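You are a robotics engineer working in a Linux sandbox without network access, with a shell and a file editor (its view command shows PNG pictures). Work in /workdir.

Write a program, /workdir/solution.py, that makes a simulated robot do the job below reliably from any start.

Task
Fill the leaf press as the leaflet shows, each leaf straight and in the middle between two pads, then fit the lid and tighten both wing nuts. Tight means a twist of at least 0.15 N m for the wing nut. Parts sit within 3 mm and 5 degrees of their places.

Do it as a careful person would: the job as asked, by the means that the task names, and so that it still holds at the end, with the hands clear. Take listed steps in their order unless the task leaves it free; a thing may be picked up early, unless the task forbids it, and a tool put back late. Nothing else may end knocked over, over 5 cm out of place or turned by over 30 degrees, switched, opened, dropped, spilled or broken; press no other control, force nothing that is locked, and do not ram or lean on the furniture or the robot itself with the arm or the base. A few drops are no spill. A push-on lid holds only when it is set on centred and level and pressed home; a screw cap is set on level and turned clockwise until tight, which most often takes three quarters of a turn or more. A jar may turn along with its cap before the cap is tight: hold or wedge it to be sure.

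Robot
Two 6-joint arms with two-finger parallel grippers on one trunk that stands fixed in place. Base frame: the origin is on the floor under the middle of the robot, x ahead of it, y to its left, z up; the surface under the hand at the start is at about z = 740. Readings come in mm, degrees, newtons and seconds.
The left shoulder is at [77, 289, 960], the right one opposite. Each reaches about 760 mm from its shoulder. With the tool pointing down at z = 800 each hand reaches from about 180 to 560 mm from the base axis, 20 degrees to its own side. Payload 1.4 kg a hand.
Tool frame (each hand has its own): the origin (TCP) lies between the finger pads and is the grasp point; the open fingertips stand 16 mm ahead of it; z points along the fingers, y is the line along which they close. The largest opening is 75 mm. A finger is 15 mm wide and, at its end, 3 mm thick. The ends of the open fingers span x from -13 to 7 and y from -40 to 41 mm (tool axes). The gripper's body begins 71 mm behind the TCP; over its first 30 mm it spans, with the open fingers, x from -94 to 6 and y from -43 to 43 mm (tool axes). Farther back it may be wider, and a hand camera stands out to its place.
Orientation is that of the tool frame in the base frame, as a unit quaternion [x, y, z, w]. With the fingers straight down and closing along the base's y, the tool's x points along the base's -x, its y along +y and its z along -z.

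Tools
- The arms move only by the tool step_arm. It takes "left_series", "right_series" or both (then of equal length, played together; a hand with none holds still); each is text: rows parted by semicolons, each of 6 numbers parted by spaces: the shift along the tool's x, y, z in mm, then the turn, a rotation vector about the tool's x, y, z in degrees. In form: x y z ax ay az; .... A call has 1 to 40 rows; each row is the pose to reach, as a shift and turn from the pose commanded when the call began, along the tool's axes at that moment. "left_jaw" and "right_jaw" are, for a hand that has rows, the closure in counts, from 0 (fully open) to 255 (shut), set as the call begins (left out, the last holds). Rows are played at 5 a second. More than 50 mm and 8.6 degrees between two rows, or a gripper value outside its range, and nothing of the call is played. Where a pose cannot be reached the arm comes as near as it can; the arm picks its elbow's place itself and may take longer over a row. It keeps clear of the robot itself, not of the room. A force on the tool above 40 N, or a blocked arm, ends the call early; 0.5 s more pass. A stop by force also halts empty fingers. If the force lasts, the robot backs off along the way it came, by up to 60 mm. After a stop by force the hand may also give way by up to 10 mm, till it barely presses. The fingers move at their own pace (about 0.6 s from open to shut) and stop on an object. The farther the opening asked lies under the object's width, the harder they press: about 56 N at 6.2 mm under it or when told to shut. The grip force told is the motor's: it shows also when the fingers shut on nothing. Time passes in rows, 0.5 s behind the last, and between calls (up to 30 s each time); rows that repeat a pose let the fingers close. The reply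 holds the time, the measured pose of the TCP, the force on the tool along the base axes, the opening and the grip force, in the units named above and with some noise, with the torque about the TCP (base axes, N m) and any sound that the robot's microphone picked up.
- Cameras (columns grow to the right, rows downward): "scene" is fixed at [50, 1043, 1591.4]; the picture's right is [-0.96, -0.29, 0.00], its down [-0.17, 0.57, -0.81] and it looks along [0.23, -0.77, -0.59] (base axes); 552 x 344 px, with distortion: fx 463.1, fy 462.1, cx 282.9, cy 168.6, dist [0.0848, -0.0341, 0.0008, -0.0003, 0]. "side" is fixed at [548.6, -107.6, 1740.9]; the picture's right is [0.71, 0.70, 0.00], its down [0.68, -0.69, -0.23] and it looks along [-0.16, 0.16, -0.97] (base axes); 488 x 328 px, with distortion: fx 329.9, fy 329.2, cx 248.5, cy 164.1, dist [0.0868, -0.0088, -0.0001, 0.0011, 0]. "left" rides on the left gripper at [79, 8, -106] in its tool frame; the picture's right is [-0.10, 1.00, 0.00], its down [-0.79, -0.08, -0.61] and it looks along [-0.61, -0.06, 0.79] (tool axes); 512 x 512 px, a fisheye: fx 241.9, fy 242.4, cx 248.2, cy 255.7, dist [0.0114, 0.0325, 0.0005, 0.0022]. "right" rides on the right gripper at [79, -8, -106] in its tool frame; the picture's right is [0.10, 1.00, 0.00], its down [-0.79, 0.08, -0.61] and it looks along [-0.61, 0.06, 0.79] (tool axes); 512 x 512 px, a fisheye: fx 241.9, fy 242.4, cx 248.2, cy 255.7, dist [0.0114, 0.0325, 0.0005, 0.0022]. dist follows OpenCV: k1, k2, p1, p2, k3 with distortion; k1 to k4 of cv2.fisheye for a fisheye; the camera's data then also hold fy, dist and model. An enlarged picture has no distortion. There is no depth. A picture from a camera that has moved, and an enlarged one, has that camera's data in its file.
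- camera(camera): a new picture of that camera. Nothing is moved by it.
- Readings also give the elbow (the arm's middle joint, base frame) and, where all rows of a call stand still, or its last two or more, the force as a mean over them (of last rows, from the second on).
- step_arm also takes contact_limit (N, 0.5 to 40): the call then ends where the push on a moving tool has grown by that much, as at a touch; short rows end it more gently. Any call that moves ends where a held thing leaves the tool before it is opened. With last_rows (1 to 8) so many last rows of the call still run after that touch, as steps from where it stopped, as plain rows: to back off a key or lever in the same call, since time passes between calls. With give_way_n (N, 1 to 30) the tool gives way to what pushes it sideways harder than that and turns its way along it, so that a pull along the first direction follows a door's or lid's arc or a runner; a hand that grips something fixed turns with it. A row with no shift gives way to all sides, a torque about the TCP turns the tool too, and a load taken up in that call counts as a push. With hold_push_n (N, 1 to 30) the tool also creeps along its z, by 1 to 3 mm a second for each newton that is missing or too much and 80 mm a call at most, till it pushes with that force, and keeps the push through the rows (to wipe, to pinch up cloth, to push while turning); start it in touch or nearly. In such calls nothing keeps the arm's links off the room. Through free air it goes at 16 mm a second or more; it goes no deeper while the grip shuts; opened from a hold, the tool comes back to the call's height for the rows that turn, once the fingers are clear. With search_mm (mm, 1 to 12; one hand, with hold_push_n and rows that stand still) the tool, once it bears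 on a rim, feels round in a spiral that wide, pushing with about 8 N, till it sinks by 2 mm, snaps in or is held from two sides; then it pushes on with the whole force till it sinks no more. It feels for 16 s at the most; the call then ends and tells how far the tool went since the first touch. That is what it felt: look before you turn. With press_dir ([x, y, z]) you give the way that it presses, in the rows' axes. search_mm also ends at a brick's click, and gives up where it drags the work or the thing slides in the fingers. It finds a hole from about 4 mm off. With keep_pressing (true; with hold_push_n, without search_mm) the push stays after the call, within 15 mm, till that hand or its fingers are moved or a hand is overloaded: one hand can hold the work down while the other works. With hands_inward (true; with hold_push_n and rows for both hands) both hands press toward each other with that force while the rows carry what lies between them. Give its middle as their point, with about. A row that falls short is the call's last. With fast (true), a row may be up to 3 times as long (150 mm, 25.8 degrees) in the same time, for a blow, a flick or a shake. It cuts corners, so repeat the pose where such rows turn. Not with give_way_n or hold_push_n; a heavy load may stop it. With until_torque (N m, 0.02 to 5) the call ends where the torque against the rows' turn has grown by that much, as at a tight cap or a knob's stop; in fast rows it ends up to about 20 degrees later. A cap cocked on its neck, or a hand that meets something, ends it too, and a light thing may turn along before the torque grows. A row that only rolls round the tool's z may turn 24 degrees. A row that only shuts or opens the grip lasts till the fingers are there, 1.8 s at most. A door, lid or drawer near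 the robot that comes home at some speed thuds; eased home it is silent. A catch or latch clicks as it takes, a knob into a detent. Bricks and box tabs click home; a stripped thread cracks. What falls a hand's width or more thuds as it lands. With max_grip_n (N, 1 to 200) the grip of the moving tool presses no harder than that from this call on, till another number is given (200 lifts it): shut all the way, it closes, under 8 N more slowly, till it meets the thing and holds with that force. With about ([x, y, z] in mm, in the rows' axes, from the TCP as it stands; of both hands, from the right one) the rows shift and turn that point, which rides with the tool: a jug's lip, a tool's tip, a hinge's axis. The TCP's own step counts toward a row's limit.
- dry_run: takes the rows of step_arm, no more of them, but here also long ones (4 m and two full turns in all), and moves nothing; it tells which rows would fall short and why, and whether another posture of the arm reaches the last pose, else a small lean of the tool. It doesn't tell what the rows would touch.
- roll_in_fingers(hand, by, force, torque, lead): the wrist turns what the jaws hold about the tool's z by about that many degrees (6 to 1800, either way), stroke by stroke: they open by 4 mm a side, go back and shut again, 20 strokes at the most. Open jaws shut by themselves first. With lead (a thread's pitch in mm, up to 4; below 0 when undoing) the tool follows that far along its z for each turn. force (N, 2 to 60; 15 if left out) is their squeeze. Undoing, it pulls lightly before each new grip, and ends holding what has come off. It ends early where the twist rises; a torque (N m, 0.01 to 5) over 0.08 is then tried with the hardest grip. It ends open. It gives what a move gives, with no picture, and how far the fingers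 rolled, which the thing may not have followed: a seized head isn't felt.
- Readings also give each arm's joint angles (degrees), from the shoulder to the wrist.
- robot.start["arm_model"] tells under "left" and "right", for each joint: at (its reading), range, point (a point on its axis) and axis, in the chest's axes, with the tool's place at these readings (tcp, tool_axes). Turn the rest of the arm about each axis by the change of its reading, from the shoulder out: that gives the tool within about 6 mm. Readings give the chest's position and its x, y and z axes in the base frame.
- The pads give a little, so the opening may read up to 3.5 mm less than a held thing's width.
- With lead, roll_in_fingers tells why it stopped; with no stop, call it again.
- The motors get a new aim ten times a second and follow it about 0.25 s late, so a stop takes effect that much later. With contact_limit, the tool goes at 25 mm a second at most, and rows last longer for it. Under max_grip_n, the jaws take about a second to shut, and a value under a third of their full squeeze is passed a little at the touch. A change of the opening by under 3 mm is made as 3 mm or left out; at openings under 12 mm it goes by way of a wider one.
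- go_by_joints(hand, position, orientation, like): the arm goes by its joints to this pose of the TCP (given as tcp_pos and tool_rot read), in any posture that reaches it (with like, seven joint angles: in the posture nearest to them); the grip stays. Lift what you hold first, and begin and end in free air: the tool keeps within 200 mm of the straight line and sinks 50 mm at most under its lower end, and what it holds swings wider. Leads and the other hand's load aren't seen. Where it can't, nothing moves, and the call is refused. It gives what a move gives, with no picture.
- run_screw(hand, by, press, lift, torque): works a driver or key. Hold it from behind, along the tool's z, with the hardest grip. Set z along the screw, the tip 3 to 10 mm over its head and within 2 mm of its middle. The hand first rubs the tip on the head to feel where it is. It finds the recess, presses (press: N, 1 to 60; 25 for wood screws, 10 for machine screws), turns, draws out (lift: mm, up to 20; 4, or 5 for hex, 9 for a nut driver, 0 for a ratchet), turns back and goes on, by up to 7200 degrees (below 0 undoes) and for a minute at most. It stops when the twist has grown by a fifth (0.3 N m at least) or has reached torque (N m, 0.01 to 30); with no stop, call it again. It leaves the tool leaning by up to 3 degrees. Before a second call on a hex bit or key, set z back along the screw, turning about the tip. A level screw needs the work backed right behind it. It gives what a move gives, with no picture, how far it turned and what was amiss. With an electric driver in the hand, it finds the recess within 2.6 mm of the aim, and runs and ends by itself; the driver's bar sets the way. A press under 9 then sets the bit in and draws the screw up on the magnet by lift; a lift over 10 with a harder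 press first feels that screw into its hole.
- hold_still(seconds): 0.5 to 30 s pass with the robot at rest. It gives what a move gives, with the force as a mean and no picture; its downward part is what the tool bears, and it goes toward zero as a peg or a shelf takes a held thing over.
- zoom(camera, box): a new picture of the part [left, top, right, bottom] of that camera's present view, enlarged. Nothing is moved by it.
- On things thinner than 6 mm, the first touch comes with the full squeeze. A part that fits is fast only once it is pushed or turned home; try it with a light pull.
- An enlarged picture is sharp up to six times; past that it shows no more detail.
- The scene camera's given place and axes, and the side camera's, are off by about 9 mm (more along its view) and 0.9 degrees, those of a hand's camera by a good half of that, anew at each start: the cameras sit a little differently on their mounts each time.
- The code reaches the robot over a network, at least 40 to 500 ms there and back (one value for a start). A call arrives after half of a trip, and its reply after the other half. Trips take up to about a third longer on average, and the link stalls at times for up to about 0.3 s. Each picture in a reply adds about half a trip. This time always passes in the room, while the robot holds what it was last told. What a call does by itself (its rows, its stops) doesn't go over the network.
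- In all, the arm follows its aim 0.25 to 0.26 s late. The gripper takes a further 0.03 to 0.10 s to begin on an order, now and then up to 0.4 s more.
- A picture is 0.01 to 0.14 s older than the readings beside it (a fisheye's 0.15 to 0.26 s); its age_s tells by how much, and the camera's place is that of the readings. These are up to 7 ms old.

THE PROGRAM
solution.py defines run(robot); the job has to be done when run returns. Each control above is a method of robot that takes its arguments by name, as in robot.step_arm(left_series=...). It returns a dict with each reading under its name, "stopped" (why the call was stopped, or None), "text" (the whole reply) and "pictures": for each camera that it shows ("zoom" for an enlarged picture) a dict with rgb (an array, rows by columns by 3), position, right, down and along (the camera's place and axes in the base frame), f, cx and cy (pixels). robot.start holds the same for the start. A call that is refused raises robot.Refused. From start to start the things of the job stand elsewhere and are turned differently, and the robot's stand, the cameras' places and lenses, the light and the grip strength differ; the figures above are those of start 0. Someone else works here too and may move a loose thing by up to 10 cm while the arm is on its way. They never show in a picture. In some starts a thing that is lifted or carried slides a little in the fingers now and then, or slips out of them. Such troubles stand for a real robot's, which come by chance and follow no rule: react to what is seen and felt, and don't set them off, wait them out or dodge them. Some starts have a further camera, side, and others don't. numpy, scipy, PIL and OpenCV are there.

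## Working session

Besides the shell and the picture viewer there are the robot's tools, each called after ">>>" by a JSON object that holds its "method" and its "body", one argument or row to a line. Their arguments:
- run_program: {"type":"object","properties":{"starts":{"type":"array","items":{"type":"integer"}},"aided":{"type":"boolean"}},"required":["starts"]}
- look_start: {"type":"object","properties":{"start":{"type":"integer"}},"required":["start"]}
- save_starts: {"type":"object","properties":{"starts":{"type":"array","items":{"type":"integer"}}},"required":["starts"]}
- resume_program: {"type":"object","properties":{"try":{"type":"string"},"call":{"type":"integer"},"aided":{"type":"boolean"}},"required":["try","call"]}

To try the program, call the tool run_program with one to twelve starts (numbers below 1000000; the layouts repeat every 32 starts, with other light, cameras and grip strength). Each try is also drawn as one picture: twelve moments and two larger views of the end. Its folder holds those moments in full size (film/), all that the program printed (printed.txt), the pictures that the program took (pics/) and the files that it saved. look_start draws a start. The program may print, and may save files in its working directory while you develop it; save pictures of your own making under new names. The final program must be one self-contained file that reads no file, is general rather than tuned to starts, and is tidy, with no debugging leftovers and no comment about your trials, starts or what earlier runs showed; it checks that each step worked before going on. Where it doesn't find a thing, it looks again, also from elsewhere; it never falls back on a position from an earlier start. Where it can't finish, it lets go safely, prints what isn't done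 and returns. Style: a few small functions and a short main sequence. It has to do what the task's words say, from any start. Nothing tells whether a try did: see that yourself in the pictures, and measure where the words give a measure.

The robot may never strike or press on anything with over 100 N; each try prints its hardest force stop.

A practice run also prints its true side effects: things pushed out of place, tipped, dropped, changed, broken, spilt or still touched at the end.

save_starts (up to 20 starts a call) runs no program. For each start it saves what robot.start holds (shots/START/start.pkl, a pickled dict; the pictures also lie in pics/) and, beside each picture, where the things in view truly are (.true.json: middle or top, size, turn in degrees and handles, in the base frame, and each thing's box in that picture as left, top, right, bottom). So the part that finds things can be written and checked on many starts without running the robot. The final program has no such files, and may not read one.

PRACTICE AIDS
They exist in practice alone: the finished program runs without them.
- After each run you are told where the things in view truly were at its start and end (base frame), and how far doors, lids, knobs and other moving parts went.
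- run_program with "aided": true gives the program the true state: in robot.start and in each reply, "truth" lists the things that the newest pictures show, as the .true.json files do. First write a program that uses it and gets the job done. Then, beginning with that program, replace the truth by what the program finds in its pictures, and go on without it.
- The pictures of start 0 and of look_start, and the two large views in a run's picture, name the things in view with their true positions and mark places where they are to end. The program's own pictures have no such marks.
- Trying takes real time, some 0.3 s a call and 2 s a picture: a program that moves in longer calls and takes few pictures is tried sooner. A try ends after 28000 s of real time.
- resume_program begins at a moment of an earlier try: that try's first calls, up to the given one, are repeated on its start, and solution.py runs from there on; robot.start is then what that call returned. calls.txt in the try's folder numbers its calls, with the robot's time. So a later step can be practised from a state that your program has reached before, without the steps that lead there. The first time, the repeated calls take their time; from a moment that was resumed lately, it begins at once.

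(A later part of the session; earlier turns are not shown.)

>>> {"method": "run_program", "body": {
  "starts": [0,3,8,29,20,12,5,24],
  "aided": true
}}

```text
start 0: the program ran to its end; ended at 1741 s after 832 calls; force stops 0; side effects: none; picture: runs/027_start0/film.png
truly, at the start (base frame, mm): press base middle [344.0, 53.0, 769.0], turned -7.0 degrees; blotting pad middle [379.0, 247.0, 754.0], turned -76.0 degrees; red oak leaf middle [353.0, -104.0, 753.0], turned -108.0 degrees; blotting pad middle [461.0, 268.0, 754.0], turned -76.0 degrees; yellow beech leaf middle [433.0, -130.0, 753.0], turned -108.0 degrees; blotting pad middle [544.0, 289.0, 754.0], turned -76.0 degrees; green salal leaf middle [272.0, -77.0, 753.0], turned -108.0 degrees; blotting pad middle [626.0, 310.0, 754.0], turned -76.0 degrees; press lid middle [514.0, -156.0, 758.0], turned -108.0 degrees; wing nut middle [418.0, 127.0, 750.0], turned -93.0 degrees; wing nut middle [477.0, 35.0, 746.0], turned -25.0 degrees; leaf rest middle [393.0, -117.0, 746.0], turned -108.0 degrees; pad rest middle [502.0, 279.0, 746.0], turned -76.0 degrees; leaf press leaflet middle [741.0, -59.0, 873.0], turned -99.0 degrees
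truly, at the end (base frame, mm): press base middle [295.0, 86.0, 769.0], turned -97.0 degrees; blotting pad middle [296.0, 85.0, 756.0], turned -97.0 degrees; red oak leaf middle [295.0, 87.0, 760.0], turned -98.0 degrees; blotting pad middle [296.0, 87.0, 763.0], turned 83.0 degrees; yellow beech leaf middle [296.0, 87.0, 766.0], turned -97.0 degrees; blotting pad middle [296.0, 87.0, 769.0], turned 83.0 degrees; green salal leaf middle [297.0, 87.0, 772.0], turned -97.0 degrees; blotting pad middle [296.0, 86.0, 776.0], turned 83.0 degrees; press lid middle [296.0, 87.0, 784.0], turned -97.0 degrees; wing nut middle [304.0, 152.0, 800.0], turned -157.0 degrees; wing nut middle [287.0, 21.0, 800.0], turned 1.0 degrees; oak tray middle [375.0, 590.0, 751.0], turned -90.0 degrees; pad rest middle [502.0, 279.0, 746.0], turned -76.0 degrees; blue t-shirt middle [498.0, -569.0, 742.0], its own corners (two of the hem, then the upper outer ends) [[246.0, -436.0, 742.0], [292.0, -766.0, 742.0], [647.0, -803.0, 743.0], [577.0, -303.0, 743.0]], the middle of its top edge [699.0, -541.0, 742.0], 100% lying open; leaf rest middle [393.0, -117.0, 746.0], turned -108.0 degrees; twin vase middle [557.0, 600.0, 789.0], turned -90.0 degrees
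[1168] Trying again, because the press cannot be held.
[1198] Trying again, because the press cannot be held.

start 3: the program ran to its end; ended at 656 s after 275 calls; force stops 0; side effects: none; picture: runs/027_start3/film.png
truly, at the start (base frame, mm): press base middle [447.0, 158.0, 769.0], turned -157.0 degrees; blotting pad middle [352.0, 374.0, 754.0], turned -96.0 degrees; red oak leaf middle [420.0, 16.0, 753.0], turned -102.0 degrees; blotting pad middle [437.0, 366.0, 754.0], turned -96.0 degrees; yellow beech leaf middle [503.0, -1.0, 753.0], turned -102.0 degrees; blotting pad middle [522.0, 358.0, 754.0], turned -96.0 degrees; green salal leaf middle [336.0, 33.0, 753.0], turned -102.0 degrees; blotting pad middle [606.0, 349.0, 754.0], turned -96.0 degrees; press lid middle [561.0, -43.0, 758.0], turned 123.0 degrees; wing nut middle [610.0, 221.0, 750.0], turned -121.0 degrees; wing nut middle [564.0, 158.0, 750.0], turned -58.0 degrees; blue t-shirt middle [548.0, -469.0, 742.0], its own corners (two of the hem, then the upper outer ends) [[296.0, -336.0, 742.0], [342.0, -666.0, 742.0], [697.0, -703.0, 743.0], [627.0, -203.0, 743.0]], the middle of its top edge [749.0, -441.0, 742.0], 100% lying open; oak tray middle [425.0, 690.0, 751.0], turned -90.0 degrees; pad rest middle [479.0, 362.0, 746.0], turned -96.0 degrees
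truly, at the end (base frame, mm): press base middle [329.0, -124.0, 769.0], turned -107.0 degrees; blotting pad middle [328.0, -125.0, 756.0], turned -107.0 degrees; red oak leaf middle [329.0, -130.0, 760.0], turned -116.0 degrees; blotting pad middle [437.0, 366.0, 754.0], turned -96.0 degrees; yellow beech leaf middle [503.0, -1.0, 753.0], turned -102.0 degrees; blotting pad middle [522.0, 358.0, 754.0], turned -96.0 degrees; green salal leaf middle [336.0, 33.0, 753.0], turned -102.0 degrees; blotting pad middle [606.0, 349.0, 754.0], turned -96.0 degrees; press lid middle [459.0, -144.0, 746.0], turned 150.0 degrees; wing nut middle [610.0, 221.0, 750.0], turned -121.0 degrees; wing nut middle [564.0, 158.0, 750.0], turned -58.0 degrees; pad rest middle [479.0, 362.0, 746.0], turned -96.0 degrees; blue t-shirt middle [548.0, -469.0, 742.0], its own corners (two of the hem, then the upper outer ends) [[296.0, -336.0, 742.0], [342.0, -666.0, 742.0], [697.0, -703.0, 743.0], [627.0, -203.0, 743.0]], the middle of its top edge [749.0, -441.0, 742.0], 100% lying open; oak tray middle [425.0, 690.0, 751.0], turned -90.0 degrees
[516] Trying again, because the right arm was stopped as it rose: stopped in row 3 (right hand): the held thing left
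[554] Trying again, because the red leaf is not between the fingers.
[580] Trying again, because the red leaf is not between the fingers.
[615] Trying again, because the red leaf is not between the fingers.
[645] Not done, because the red leaf is not between the fingers.

start 8: the program ran to its end; ended at 2015 s after 1002 calls; force stops 0; side effects: none; picture: runs/027_start8/film.png
truly, at the start (base frame, mm): press base middle [447.0, 99.0, 769.0], turned -32.0 degrees; blotting pad middle [409.0, 308.0, 754.0], turned -91.0 degrees; red oak leaf middle [465.0, -181.0, 753.0], turned -79.0 degrees; blotting pad middle [494.0, 306.0, 754.0], turned -91.0 degrees; yellow beech leaf middle [548.0, -164.0, 753.0], turned -79.0 degrees; blotting pad middle [579.0, 305.0, 754.0], turned -91.0 degrees; green salal leaf middle [382.0, -198.0, 753.0], turned -79.0 degrees; blotting pad middle [664.0, 304.0, 754.0], turned -91.0 degrees; press lid middle [662.0, -93.0, 754.0], turned 119.0 degrees; wing nut middle [578.0, 48.0, 746.0], turned -67.0 degrees; wing nut middle [660.0, 39.0, 750.0], turned -124.0 degrees; leaf rest middle [507.0, -172.0, 746.0], turned -79.0 degrees; oak tray middle [475.0, 590.0, 751.0], turned -90.0 degrees; pad rest middle [536.0, 306.0, 746.0], turned -91.0 degrees
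truly, at the end (base frame, mm): press base middle [379.0, 1.0, 769.0], turned -95.0 degrees; blotting pad middle [379.0, 2.0, 756.0], turned -96.0 degrees; red oak leaf middle [386.0, 2.0, 760.0], turned 83.0 degrees; blotting pad middle [379.0, 2.0, 763.0], turned -96.0 degrees; yellow beech leaf middle [380.0, 2.0, 766.0], turned 82.0 degrees; blotting pad middle [379.0, 3.0, 769.0], turned -96.0 degrees; green salal leaf middle [380.0, 2.0, 772.0], turned 85.0 degrees; blotting pad middle [379.0, 1.0, 775.0], turned -95.0 degrees; press lid middle [379.0, 2.0, 784.0], turned 85.0 degrees; wing nut middle [373.0, -64.0, 800.0], turned -132.0 degrees; wing nut middle [385.0, 67.0, 800.0], turned 21.0 degrees; pad rest middle [536.0, 306.0, 746.0], turned -91.0 degrees; oak tray middle [475.0, 590.0, 751.0], turned -90.0 degrees; leaf rest middle [503.0, -176.0, 746.0], turned -80.0 degrees; blue t-shirt middle [598.0, -569.0, 742.0], its own corners (two of the hem, then the upper outer ends) [[346.0, -436.0, 742.0], [392.0, -766.0, 742.0], [747.0, -803.0, 743.0], [677.0, -303.0, 743.0]], the middle of its top edge [799.0, -541.0, 742.0], 100% lying open; twin vase middle [657.0, 600.0, 789.0], turned -90.0 degrees
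[526] Trying again, because the yellow leaf is not between the fingers.
[783] Trying again, because the left arm was stopped as it rose: stopped in row 4 (left hand): the held thing left t
[868] Trying again, because the left arm was stopped as it rose: stopped in row 4 (left hand): the held thing left t
[1238] Trying again, because a wing nut did not stay on its bolt.

start 29: the program ran to its end; ended at 856 s after 451 calls; force stops 0; side effects: none; picture: runs/027_start29/film.png
truly, at the start (base frame, mm): press base middle [404.0, 21.0, 769.0], turned -107.0 degrees; blotting pad middle [384.0, 314.0, 754.0], turned -93.0 degrees; red oak leaf middle [460.0, -183.0, 753.0], turned -82.0 degrees; blotting pad middle [469.0, 310.0, 754.0], turned -93.0 degrees; yellow beech leaf middle [544.0, -171.0, 753.0], turned -82.0 degrees; blotting pad middle [554.0, 306.0, 754.0], turned -93.0 degrees; green salal leaf middle [376.0, -196.0, 753.0], turned -82.0 degrees; blotting pad middle [639.0, 302.0, 754.0], turned -93.0 degrees; press lid middle [675.0, -109.0, 752.0], turned -47.0 degrees; wing nut middle [695.0, 176.0, 746.0], turned -15.0 degrees; wing nut middle [588.0, 110.0, 750.0], turned -104.0 degrees; oak tray middle [475.0, 590.0, 751.0], turned -90.0 degrees; pad rest middle [512.0, 308.0, 746.0], turned -93.0 degrees; leaf rest middle [502.0, -177.0, 746.0], turned -82.0 degrees; twin vase middle [657.0, 600.0, 789.0], turned -90.0 degrees
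truly, at the end (base frame, mm): press base middle [403.0, 21.0, 769.0], turned -107.0 degrees; blotting pad middle [404.0, 20.0, 756.0], turned -107.0 degrees; red oak leaf middle [404.0, 19.0, 760.0], turned 72.0 degrees; blotting pad middle [403.0, 19.0, 763.0], turned -107.0 degrees; yellow beech leaf middle [402.0, 21.0, 766.0], turned 73.0 degrees; blotting pad middle [404.0, 19.0, 769.0], turned -107.0 degrees; green salal leaf middle [403.0, 21.0, 772.0], turned 73.0 degrees; blotting pad middle [639.0, 302.0, 754.0], turned -93.0 degrees; press lid middle [675.0, -109.0, 752.0], turned -47.0 degrees; wing nut middle [695.0, 176.0, 746.0], turned -15.0 degrees; wing nut middle [588.0, 110.0, 750.0], turned -104.0 degrees; pad rest middle [512.0, 308.0, 746.0], turned -93.0 degrees; oak tray middle [475.0, 590.0, 751.0], turned -90.0 degrees; leaf rest middle [502.0, -177.0, 746.0], turned -82.0 degrees; blue t-shirt middle [599.0, -569.0, 742.0], its own corners (two of the hem, then the upper outer ends) [[346.0, -436.0, 742.0], [392.0, -766.0, 742.0], [747.0, -803.0, 743.0], [677.0, -303.0, 743.0]], the middle of its top edge [799.0, -541.0, 742.0], 100% lying open; twin vase middle [657.0, 600.0, 789.0], turned -90.0 degrees
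[447] Trying again, because the yellow leaf cannot be brought over the middle of the press.
[791] Trying again, because the left hand cannot reach its aim.
[805] Trying again, because the left hand cannot reach its aim.
[820] Trying again, because the left hand cannot reach its aim.
[834] Trying again, because the left hand cannot reach its aim.
[848] Not done, because the left hand cannot reach its aim.

start 20: the program ran to its end; ended at 1544 s after 729 calls; force stops 0; side effects: none; picture: runs/027_start20/film.png
truly, at the start (base frame, mm): press base middle [344.0, 140.0, 769.0], turned -168.0 degrees; blotting pad middle [273.0, 357.0, 754.0], turned -83.0 degrees; red oak leaf middle [371.0, -61.0, 753.0], turned -93.0 degrees; blotting pad middle [358.0, 367.0, 754.0], turned -83.0 degrees; yellow beech leaf middle [456.0, -66.0, 753.0], turned -93.0 degrees; blotting pad middle [442.0, 376.0, 754.0], turned -83.0 degrees; green salal leaf middle [286.0, -56.0, 753.0], turned -93.0 degrees; blotting pad middle [527.0, 386.0, 754.0], turned -83.0 degrees; press lid middle [541.0, -72.0, 758.0], turned -93.0 degrees; wing nut middle [553.0, 245.0, 746.0], turned -114.0 degrees; wing nut middle [545.0, 156.0, 746.0], turned -4.0 degrees; leaf rest middle [413.0, -64.0, 746.0], turned -93.0 degrees; pad rest middle [400.0, 371.0, 746.0], turned -83.0 degrees
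truly, at the end (base frame, mm): press base middle [314.0, 112.0, 769.0], turned -104.0 degrees; blotting pad middle [314.0, 113.0, 756.0], turned -104.0 degrees; red oak leaf middle [316.0, 111.0, 760.0], turned -105.0 degrees; blotting pad middle [314.0, 111.0, 763.0], turned 76.0 degrees; yellow beech leaf middle [314.0, 112.0, 766.0], turned -105.0 degrees; blotting pad middle [314.0, 111.0, 769.0], turned 76.0 degrees; green salal leaf middle [314.0, 111.0, 772.0], turned -102.0 degrees; blotting pad middle [314.0, 112.0, 775.0], turned 76.0 degrees; press lid middle [314.0, 111.0, 784.0], turned -104.0 degrees; wing nut middle [330.0, 176.0, 800.0], turned -149.0 degrees; wing nut middle [298.0, 47.0, 800.0], turned -2.0 degrees; pad rest middle [400.0, 371.0, 746.0], turned -83.0 degrees; blue t-shirt middle [498.0, -469.0, 742.0], its own corners (two of the hem, then the upper outer ends) [[246.0, -336.0, 742.0], [292.0, -666.0, 742.0], [647.0, -703.0, 743.0], [577.0, -203.0, 743.0]], the middle of its top edge [699.0, -441.0, 742.0], 100% lying open; oak tray middle [375.0, 690.0, 751.0], turned -90.0 degrees; leaf rest middle [413.0, -64.0, 746.0], turned -93.0 degrees; twin vase middle [557.0, 700.0, 789.0], turned -90.0 degrees
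[478] Trying again, because the left arm was stopped on its way: stopped in row 1 (left hand): the held thing left t

start 12: the program ran to its end; ended at 525 s after 278 calls; force stops 0; side effects: none; picture: runs/027_start12/film.png
truly, at the start (base frame, mm): press base middle [378.0, 108.0, 769.0], turned -46.0 degrees; blotting pad middle [305.0, 320.0, 754.0], turned -88.0 degrees; red oak leaf middle [388.0, -110.0, 753.0], turned -101.0 degrees; blotting pad middle [390.0, 322.0, 754.0], turned -88.0 degrees; yellow beech leaf middle [471.0, -126.0, 753.0], turned -101.0 degrees; blotting pad middle [475.0, 325.0, 754.0], turned -88.0 degrees; green salal leaf middle [304.0, -94.0, 753.0], turned -101.0 degrees; blotting pad middle [560.0, 327.0, 754.0], turned -88.0 degrees; press lid middle [542.0, -118.0, 759.0], turned -26.0 degrees; wing nut middle [497.0, 94.0, 750.0], turned -111.0 degrees; wing nut middle [526.0, -22.0, 746.0], turned 158.0 degrees; leaf rest middle [429.0, -118.0, 746.0], turned -101.0 degrees; pad rest middle [432.0, 324.0, 746.0], turned -88.0 degrees; oak tray middle [375.0, 640.0, 751.0], turned -90.0 degrees; twin vase middle [557.0, 650.0, 789.0], turned -90.0 degrees; blue t-shirt middle [498.0, -519.0, 742.0], its own corners (two of the hem, then the upper outer ends) [[246.0, -386.0, 742.0], [292.0, -716.0, 742.0], [647.0, -753.0, 743.0], [577.0, -253.0, 743.0]], the middle of its top edge [699.0, -491.0, 742.0], 100% lying open
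truly, at the end (base frame, mm): press base middle [297.0, 76.0, 769.0], turned -98.0 degrees; blotting pad middle [297.0, 75.0, 756.0], turned -98.0 degrees; red oak leaf middle [298.0, 82.0, 760.0], turned -101.0 degrees; blotting pad middle [390.0, 322.0, 754.0], turned -88.0 degrees; yellow beech leaf middle [471.0, -128.0, 753.0], turned -101.0 degrees; blotting pad middle [475.0, 325.0, 754.0], turned -88.0 degrees; green salal leaf middle [304.0, -95.0, 753.0], turned -101.0 degrees; blotting pad middle [560.0, 327.0, 754.0], turned -88.0 degrees; press lid middle [375.0, -242.0, 746.0], turned 0.0 degrees; wing nut middle [497.0, 94.0, 750.0], turned -111.0 degrees; wing nut middle [526.0, -22.0, 746.0], turned 158.0 degrees; pad rest middle [432.0, 324.0, 746.0], turned -88.0 degrees; blue t-shirt middle [498.0, -519.0, 742.0], its own corners (two of the hem, then the upper outer ends) [[246.0, -386.0, 742.0], [292.0, -716.0, 742.0], [647.0, -753.0, 743.0], [577.0, -253.0, 743.0]], the middle of its top edge [699.0, -491.0, 742.0], 100% lying open; oak tray middle [375.0, 640.0, 751.0], turned -90.0 degrees; leaf rest middle [429.0, -119.0, 746.0], turned -101.0 degrees; twin vase middle [557.0, 650.0, 789.0], turned -90.0 degrees
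[126] Trying again, because the left arm was stopped on its way: stopped in row 2 (left hand): the held thing left t
[385] Trying again, because the red leaf is not between the fingers.
[419] Trying again, because the red leaf is not between the fingers.
[450] Trying again, because the red leaf is not between the fingers.
[484] Trying again, because the red leaf is not between the fingers.
[514] Not done, because the red leaf is not between the fingers.

start 5: the program ran to its end; ended at 1593 s after 804 calls; force stops 1, the hardest at 40 N; side effects: none; picture: runs/027_start5/film.png
truly, at the start (base frame, mm): press base middle [437.0, 189.0, 769.0], turned -1.0 degrees; blotting pad middle [337.0, 418.0, 754.0], turned -94.0 degrees; red oak leaf middle [451.0, -65.0, 753.0], turned -78.0 degrees; blotting pad middle [422.0, 412.0, 754.0], turned -94.0 degrees; yellow beech leaf middle [534.0, -47.0, 753.0], turned -78.0 degrees; blotting pad middle [507.0, 406.0, 754.0], turned -94.0 degrees; green salal leaf middle [368.0, -82.0, 753.0], turned -78.0 degrees; blotting pad middle [591.0, 400.0, 754.0], turned -94.0 degrees; press lid middle [607.0, -68.0, 757.0], turned 107.0 degrees; wing nut middle [618.0, 239.0, 746.0], turned 159.0 degrees; wing nut middle [506.0, 90.0, 750.0], turned -100.0 degrees; pad rest middle [464.0, 409.0, 746.0], turned -94.0 degrees; leaf rest middle [493.0, -56.0, 746.0], turned -78.0 degrees; leaf press leaflet middle [779.0, 253.0, 873.0], turned -97.0 degrees
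truly, at the end (base frame, mm): press base middle [335.0, 108.0, 769.0], turned 88.0 degrees; blotting pad middle [405.0, 104.0, 752.0], turned 176.0 degrees; red oak leaf middle [405.0, 105.0, 755.0], turned -4.0 degrees; blotting pad middle [399.0, 93.0, 759.0], turned 179.0 degrees; yellow beech leaf middle [534.0, -47.0, 753.0], turned -78.0 degrees; blotting pad middle [390.0, 93.0, 765.0], turned 179.0 degrees; green salal leaf middle [368.0, -82.0, 753.0], turned -78.0 degrees; blotting pad middle [591.0, 400.0, 754.0], turned -94.0 degrees; press lid middle [607.0, -68.0, 757.0], turned 107.0 degrees; wing nut middle [618.0, 239.0, 746.0], turned 159.0 degrees; wing nut middle [506.0, 90.0, 750.0], turned -100.0 degrees; pad rest middle [464.0, 409.0, 746.0], turned -94.0 degrees; blue t-shirt middle [548.0, -469.0, 742.0], its own corners (two of the hem, then the upper outer ends) [[296.0, -336.0, 742.0], [342.0, -666.0, 742.0], [697.0, -703.0, 743.0], [627.0, -203.0, 743.0]], the middle of its top edge [749.0, -441.0, 742.0], 100% lying open; oak tray middle [425.0, 690.0, 751.0], turned -90.0 degrees; leaf rest middle [493.0, -56.0, 746.0], turned -78.0 degrees
[484] Trying again, because the pad is not between the fingers.
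[805] Trying again, because the pad cannot be picked up.
[1084] Trying again, because the pad cannot be picked up.
[1346] Trying again, because the pad cannot be picked up.
[1580] Not done, because the left arm was stopped on its way: the arm fell short.

start 24: the program ran to its end; ended at 1148 s after 534 calls; force stops 1, the hardest at 40 N; side effects: none; picture: runs/027_start24/film.png
truly, at the start (base frame, mm): press base middle [452.0, 165.0, 769.0], turned -163.0 degrees; blotting pad middle [357.0, 470.0, 754.0], turned -90.0 degrees; red oak leaf middle [412.0, -26.0, 753.0], turned -82.0 degrees; blotting pad middle [442.0, 470.0, 754.0], turned -90.0 degrees; yellow beech leaf middle [497.0, -14.0, 753.0], turned -82.0 degrees; blotting pad middle [527.0, 470.0, 754.0], turned -90.0 degrees; green salal leaf middle [328.0, -38.0, 753.0], turned -82.0 degrees; blotting pad middle [612.0, 471.0, 754.0], turned -90.0 degrees; press lid middle [581.0, -2.0, 758.0], turned -82.0 degrees; wing nut middle [495.0, 281.0, 746.0], turned -60.0 degrees; wing nut middle [591.0, 142.0, 750.0], turned -53.0 degrees; leaf rest middle [454.0, -20.0, 746.0], turned -82.0 degrees; pad rest middle [484.0, 470.0, 746.0], turned -90.0 degrees; oak tray middle [425.0, 740.0, 751.0], turned -90.0 degrees
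truly, at the end (base frame, mm): press base middle [303.0, 108.0, 769.0], turned -87.0 degrees; blotting pad middle [304.0, 109.0, 756.0], turned -87.0 degrees; red oak leaf middle [305.0, 109.0, 760.0], turned -88.0 degrees; blotting pad middle [304.0, 109.0, 763.0], turned 93.0 degrees; yellow beech leaf middle [304.0, 110.0, 766.0], turned -88.0 degrees; blotting pad middle [304.0, 109.0, 769.0], turned 93.0 degrees; green salal leaf middle [302.0, 107.0, 772.0], turned -86.0 degrees; blotting pad middle [303.0, 108.0, 776.0], turned 93.0 degrees; press lid middle [592.0, -10.0, 758.0], turned -83.0 degrees; wing nut middle [495.0, 281.0, 746.0], turned -60.0 degrees; wing nut middle [591.0, 142.0, 750.0], turned -53.0 degrees; pad rest middle [425.0, 475.0, 746.0], turned -90.0 degrees; blue t-shirt middle [548.0, -419.0, 742.0], its own corners (two of the hem, then the upper outer ends) [[296.0, -286.0, 742.0], [342.0, -616.0, 742.0], [697.0, -653.0, 743.0], [627.0, -153.0, 743.0]], the middle of its top edge [749.0, -391.0, 742.0], 100% lying open; oak tray middle [425.0, 740.0, 751.0], turned -90.0 degrees; leaf rest middle [455.0, -24.0, 746.0], turned -82.0 degrees
[426] Trying again, because the red leaf cannot be brought over the middle of the press.
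[968] Trying again, because the left arm was stopped on its way: stopped in row 27 (left hand): the held thing left 
[1066] Trying again, because the left hand cannot reach its aim.
[1076] Trying again, because the left arm was stopped on its way: stopped in row 19 (left hand): the arm was blocked;
[1115] Trying again, because the left arm was stopped on its way: stopped in row 19 (left hand): the force on the too
[1133] Trying again, because the left arm was stopped on its way: the arm fell short.
[1142] Not done, because the left arm was stopped on its way: stopped in row 19 (left hand): the arm was blocked; the
```

```bash
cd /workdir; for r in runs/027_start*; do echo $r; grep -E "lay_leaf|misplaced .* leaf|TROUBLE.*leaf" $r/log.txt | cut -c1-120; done
```

```text
runs/027_start0
[356 p68] lay_leaf before release [ 0.3 -0.4  7.4 -0.  -0.1  0.3]
[364 p69] misplaced red leaf OK [ 0.23 -0.88  0.23 -0.15  0.12  0.18] s0.99 r0.15 post0.00 hole0.00
[496 p90] lay_leaf before release [-0.5  0.5  8.  -1.1  0.4 -0.1]
[504 p91] misplaced yellow leaf BAD [ 0.34  3.   -0.15 -0.07  0.18  1.7 ] s0.99 r0.09 post0.00 hole0.00
[540 p97] lay_leaf before release [-0.  -0.1  0.4 -0.2 -0.1 -0.3]
[547 p98] misplaced yellow leaf BAD [-0.64 -1.53 -0.11  0.01 -0.34 -0.71] s1.00 r0.09 post0.00 hole0.00
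[592 p105] lay_leaf before release [-0.1 -0.4  1.2 -0.1 -0.1  0.1]
[599 p106] misplaced yellow leaf OK [-0.42 -0.3  -0.19 -0.01 -0.31 -0.02] s1.00 r0.10 post0.00 hole0.00
[721 p126] lay_leaf before release [ 0.1 -0.2  8.1  0.5 -0.3 -0. ]
[729 p127] misplaced green leaf BAD [ 0.45 -2.84 -0.08  0.04  0.12  0.64] s1.00 r0.10 post0.00 hole0.00
[786 p135] lay_leaf before release [-0.6 -0.5  0.7 -0.3 -0.   0. ]
[794 p136] misplaced green leaf OK [-0.65  0.37 -0.25 -0.03 -0.08 -0.92] s0.99 r0.12 post0.00 hole0.00
runs/027_start12
[353 p76] lay_leaf before release [-0.2  0.3 11.4 -0.2  0.  -0.2]
[360 p77] misplaced red leaf BAD [-0.56 -1.56  0.48 -0.29  0.22 -0.34] s0.97 r0.15 post0.00 hole0.00
[385 p79] TROUBLE in pick : the red leaf is not between the fingers
[419 p82] TROUBLE in pick : the red leaf is not between the fingers
[450 p85] TROUBLE in pick : the red leaf is not between the fingers
[484 p88] TROUBLE in pick : the red leaf is not between the fingers
[514 p91] TROUBLE in pick : the red leaf is not between the fingers
runs/027_start20
[315 p64] lay_leaf before release [-0.2  0.5  8.5 -0.   0.1  0.2]
[322 p65] misplaced red leaf OK [ 1.27  0.11  0.56 -0.13  0.26  0.08] s0.97 r0.16 post0.00 hole0.00
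[442 p84] lay_leaf before release [-0.2  0.3  9.   0.3  0.   0.1]
[449 p85] misplaced yellow leaf BAD [ 0.09 -2.44 -0.07 -0.07  0.19  0.29] s1.00 r0.09 post0.00 hole0.00
[478 p88] TROUBLE in lay_leaf : the left arm was stopped on its way: stopped in row 1 (left hand): the held thing left t
[531 p95] lay_leaf before release [-0.1 -0.1  0.3  0.  -0.  -0.2]
[538 p96] misplaced yellow leaf OK [-0.31 -0.   -0.1   0.03 -0.32 -0.33] s0.99 r0.10 post0.00 hole0.00
[640 p114] lay_leaf before release [ 0.4  0.3  6.9 -0.3 -0.1  0.2]
[648 p115] misplaced green leaf OK [ 0.57 -0.05  0.03 -0.04  0.19  0.98] s1.00 r0.09 post0.00 hole0.00
runs/027_start24
[426 p71] TROUBLE in lay_leaf : the red leaf cannot be brought over the middle of the press
[477 p79] lay_leaf before release [-0.6  0.  11.8 -0.3 -0.3 -0.1]
[485 p80] misplaced red leaf BAD [-1.19  2.82  0.31 -0.13  0.02  0.06] s0.99 r0.14 post0.00 hole0.00
[522 p86] lay_leaf before release [-0.4  0.2  2.  -0.2  0.1 -0.1]
[530 p87] misplaced red leaf OK [-0.39 -1.37  0.25 -0.19 -0.16 -0.08] s0.98 r0.14 post0.00 hole0.00
[652 p106] lay_leaf before release [-0.4 -0.4 12.3 -1.8 -0.  -0.1]
[660 p107] misplaced yellow leaf OK [-0.36 -0.47 -0.08 -0.11  0.06 -0.82] s1.00 r0.11 post0.00 hole0.00
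[796 p127] lay_leaf before release [ 0.3  0.3 10.7  0.6  0.  -0. ]
[804 p128] misplaced green leaf BAD [-1.26 -3.01  0.27 -0.15  0.11 -0.57] s1.00 r0.09 post0.00 hole0.00
[852 p135] lay_leaf before release [-0.  -0.6  0.8 -0.2  0.2 -0.2]
[860 p136] misplaced green leaf BAD [ 0.04 -2.72  0.02 -0.07 -0.13 -0.56] s0.99 r0.11 post0.00 hole0.00
[896 p142] lay_leaf before release [0.6 0.1 0.9 0.3 0.1 0. ]
[904 p143] misplaced green leaf OK [ 0.46 -1.64  0.07 -0.11 -0.18  0.58] s1.00 r0.10 post0.00 hole0.00
runs/027_start29
[270 p57] lay_leaf before release [-0.2  0.6  8.3  0.   0.1  0.2]
[277 p58] misplaced red leaf OK [-0.04  0.46  0.12  0.28  0.04  0.04] s0.99 r0.13 post0.00 hole0.00
[447 p83] TROUBLE in lay_leaf : the yellow leaf cannot be brought over the middle of the press
[533 p94] lay_leaf before release [ 0.1  0.1 10.7  0.7 -0.2 -0.2]
[541 p95] misplaced yellow leaf BAD [-0.81  2.18 -0.43 -0.    0.15  0.44] s1.00 r0.10 post0.00 hole0.00
[585 p101] lay_leaf before release [ 0.5 -0.1  1.2 -0.3 -0.2  0.2]
[592 p102] misplaced yellow leaf OK [-0.07  1.22 -0.48  0.04  0.22  0.19] s0.99 r0.10 post0.00 hole0.00
[708 p123] lay_leaf before release [ 0.   0.5  7.1  0.1 -0.1 -0.1]
[715 p124] misplaced green leaf BAD [ 0.08  1.8  -0.23  0.03  0.06  0.05] s0.98 r0.12 post0.00 hole0.00
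[773 p132] lay_leaf before release [ 0.5 -0.2  1.4  0.1 -0.2  0.2]
[780 p133] misplaced green leaf OK [ 0.02 -0.25 -0.33  0.04  0.23  0.02] s0.99 r0.12 post0.00 hole0.00
runs/027_start3
[475 p72] lay_leaf before release [ 0.5  0.6  9.2  0.  -0.2 -0.1]
[484 p73] misplaced red leaf BAD [ 1.11  1.11 -0.03 -0.1  -0.04 -0.66] s0.99 r0.12 post0.00 hole0.00
[554 p78] TROUBLE in pick : the red leaf is not between the fingers
[580 p81] TROUBLE in pick : the red leaf is not between the fingers
[615 p84] TROUBLE in pick : the red leaf is not between the fingers
[645 p87] TROUBLE in pick : the red leaf is not between the fingers
runs/027_start5
[376 p66] lay_leaf before release [ 0.4 -0.4  8.3 -0.3  0.1  0. ]
[384 p67] misplaced red leaf OK [ 0.54 -0.16 -0.01  0.24 -0.07 -0.66] s0.99 r0.12 post0.00 hole0.00
runs/027_start8
[317 p67] lay_leaf before release [-0.4 -0.2  9.7 -0.1 -0.1 -0.4]
[324 p68] misplaced red leaf OK [-0.22 -0.53  0.24  0.17 -0.13 -0.55] s0.99 r0.14 post0.00 hole0.00
[429 p87] lay_leaf before release [-0.2 -0.2  9.2  0.3  0.   0. ]
[435 p88] misplaced yellow leaf BAD [-0.29 -3.27 -0.01  0.03 -0.19  1.18] s1.00 r0.10 post0.00 hole0.00
[499 p97] lay_leaf before release [ 0.5  0.5  2.7 -0.4  0.   0.1]
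[506 p98] misplaced yellow leaf BAD [ 1.05 -2.01 -0.23  0.03  0.17  0.7 ] s1.00 r0.10 post0.00 hole0.00
[526 p100] TROUBLE in pick : the yellow leaf is not between the fingers
[576 p108] lay_leaf before release [-0.   0.4  1.2  0.  -0.  -0.1]
[583 p109] misplaced yellow leaf OK [-0.25 -0.67 -0.24  0.02 -0.15 -1.19] s1.00 r0.10 post0.00 hole0.00
[704 p131] lay_leaf before release [ 0.2  0.2  7.7 -0.1  0.   0.1]
[711 p132] misplaced green leaf BAD [ 0.28  2.33 -0.08  0.03  0.01 -0.09] s0.99 r0.11 post0.00 hole0.00
[758 p139] lay_leaf before release [-0.1 -0.1  0.3 -0.6  0.7 -0. ]
[764 p140] misplaced green leaf BAD [ 0.37 -3.92 -0.19  0.02  0.2  -0.32] s1.00 r0.11 post0.00 hole0.00
[837 p150] lay_leaf before release [-0.4  0.5  5.   0.1 -0.1  0.1]
[844 p151] misplaced green leaf BAD [-0.56 -1.82  0.01  0.1  -0.02 -0.67] s0.99 r0.11 post0.00 hole0.00
[918 p160] lay_leaf before release [-0.2 -0.4  0.1 -0.1  0.3  0.1]
[925 p161] misplaced green leaf OK [-0.08  0.21 -0.   -0.02  0.25 -0.13] s1.00 r0.10 post0.00 hole0.00
```

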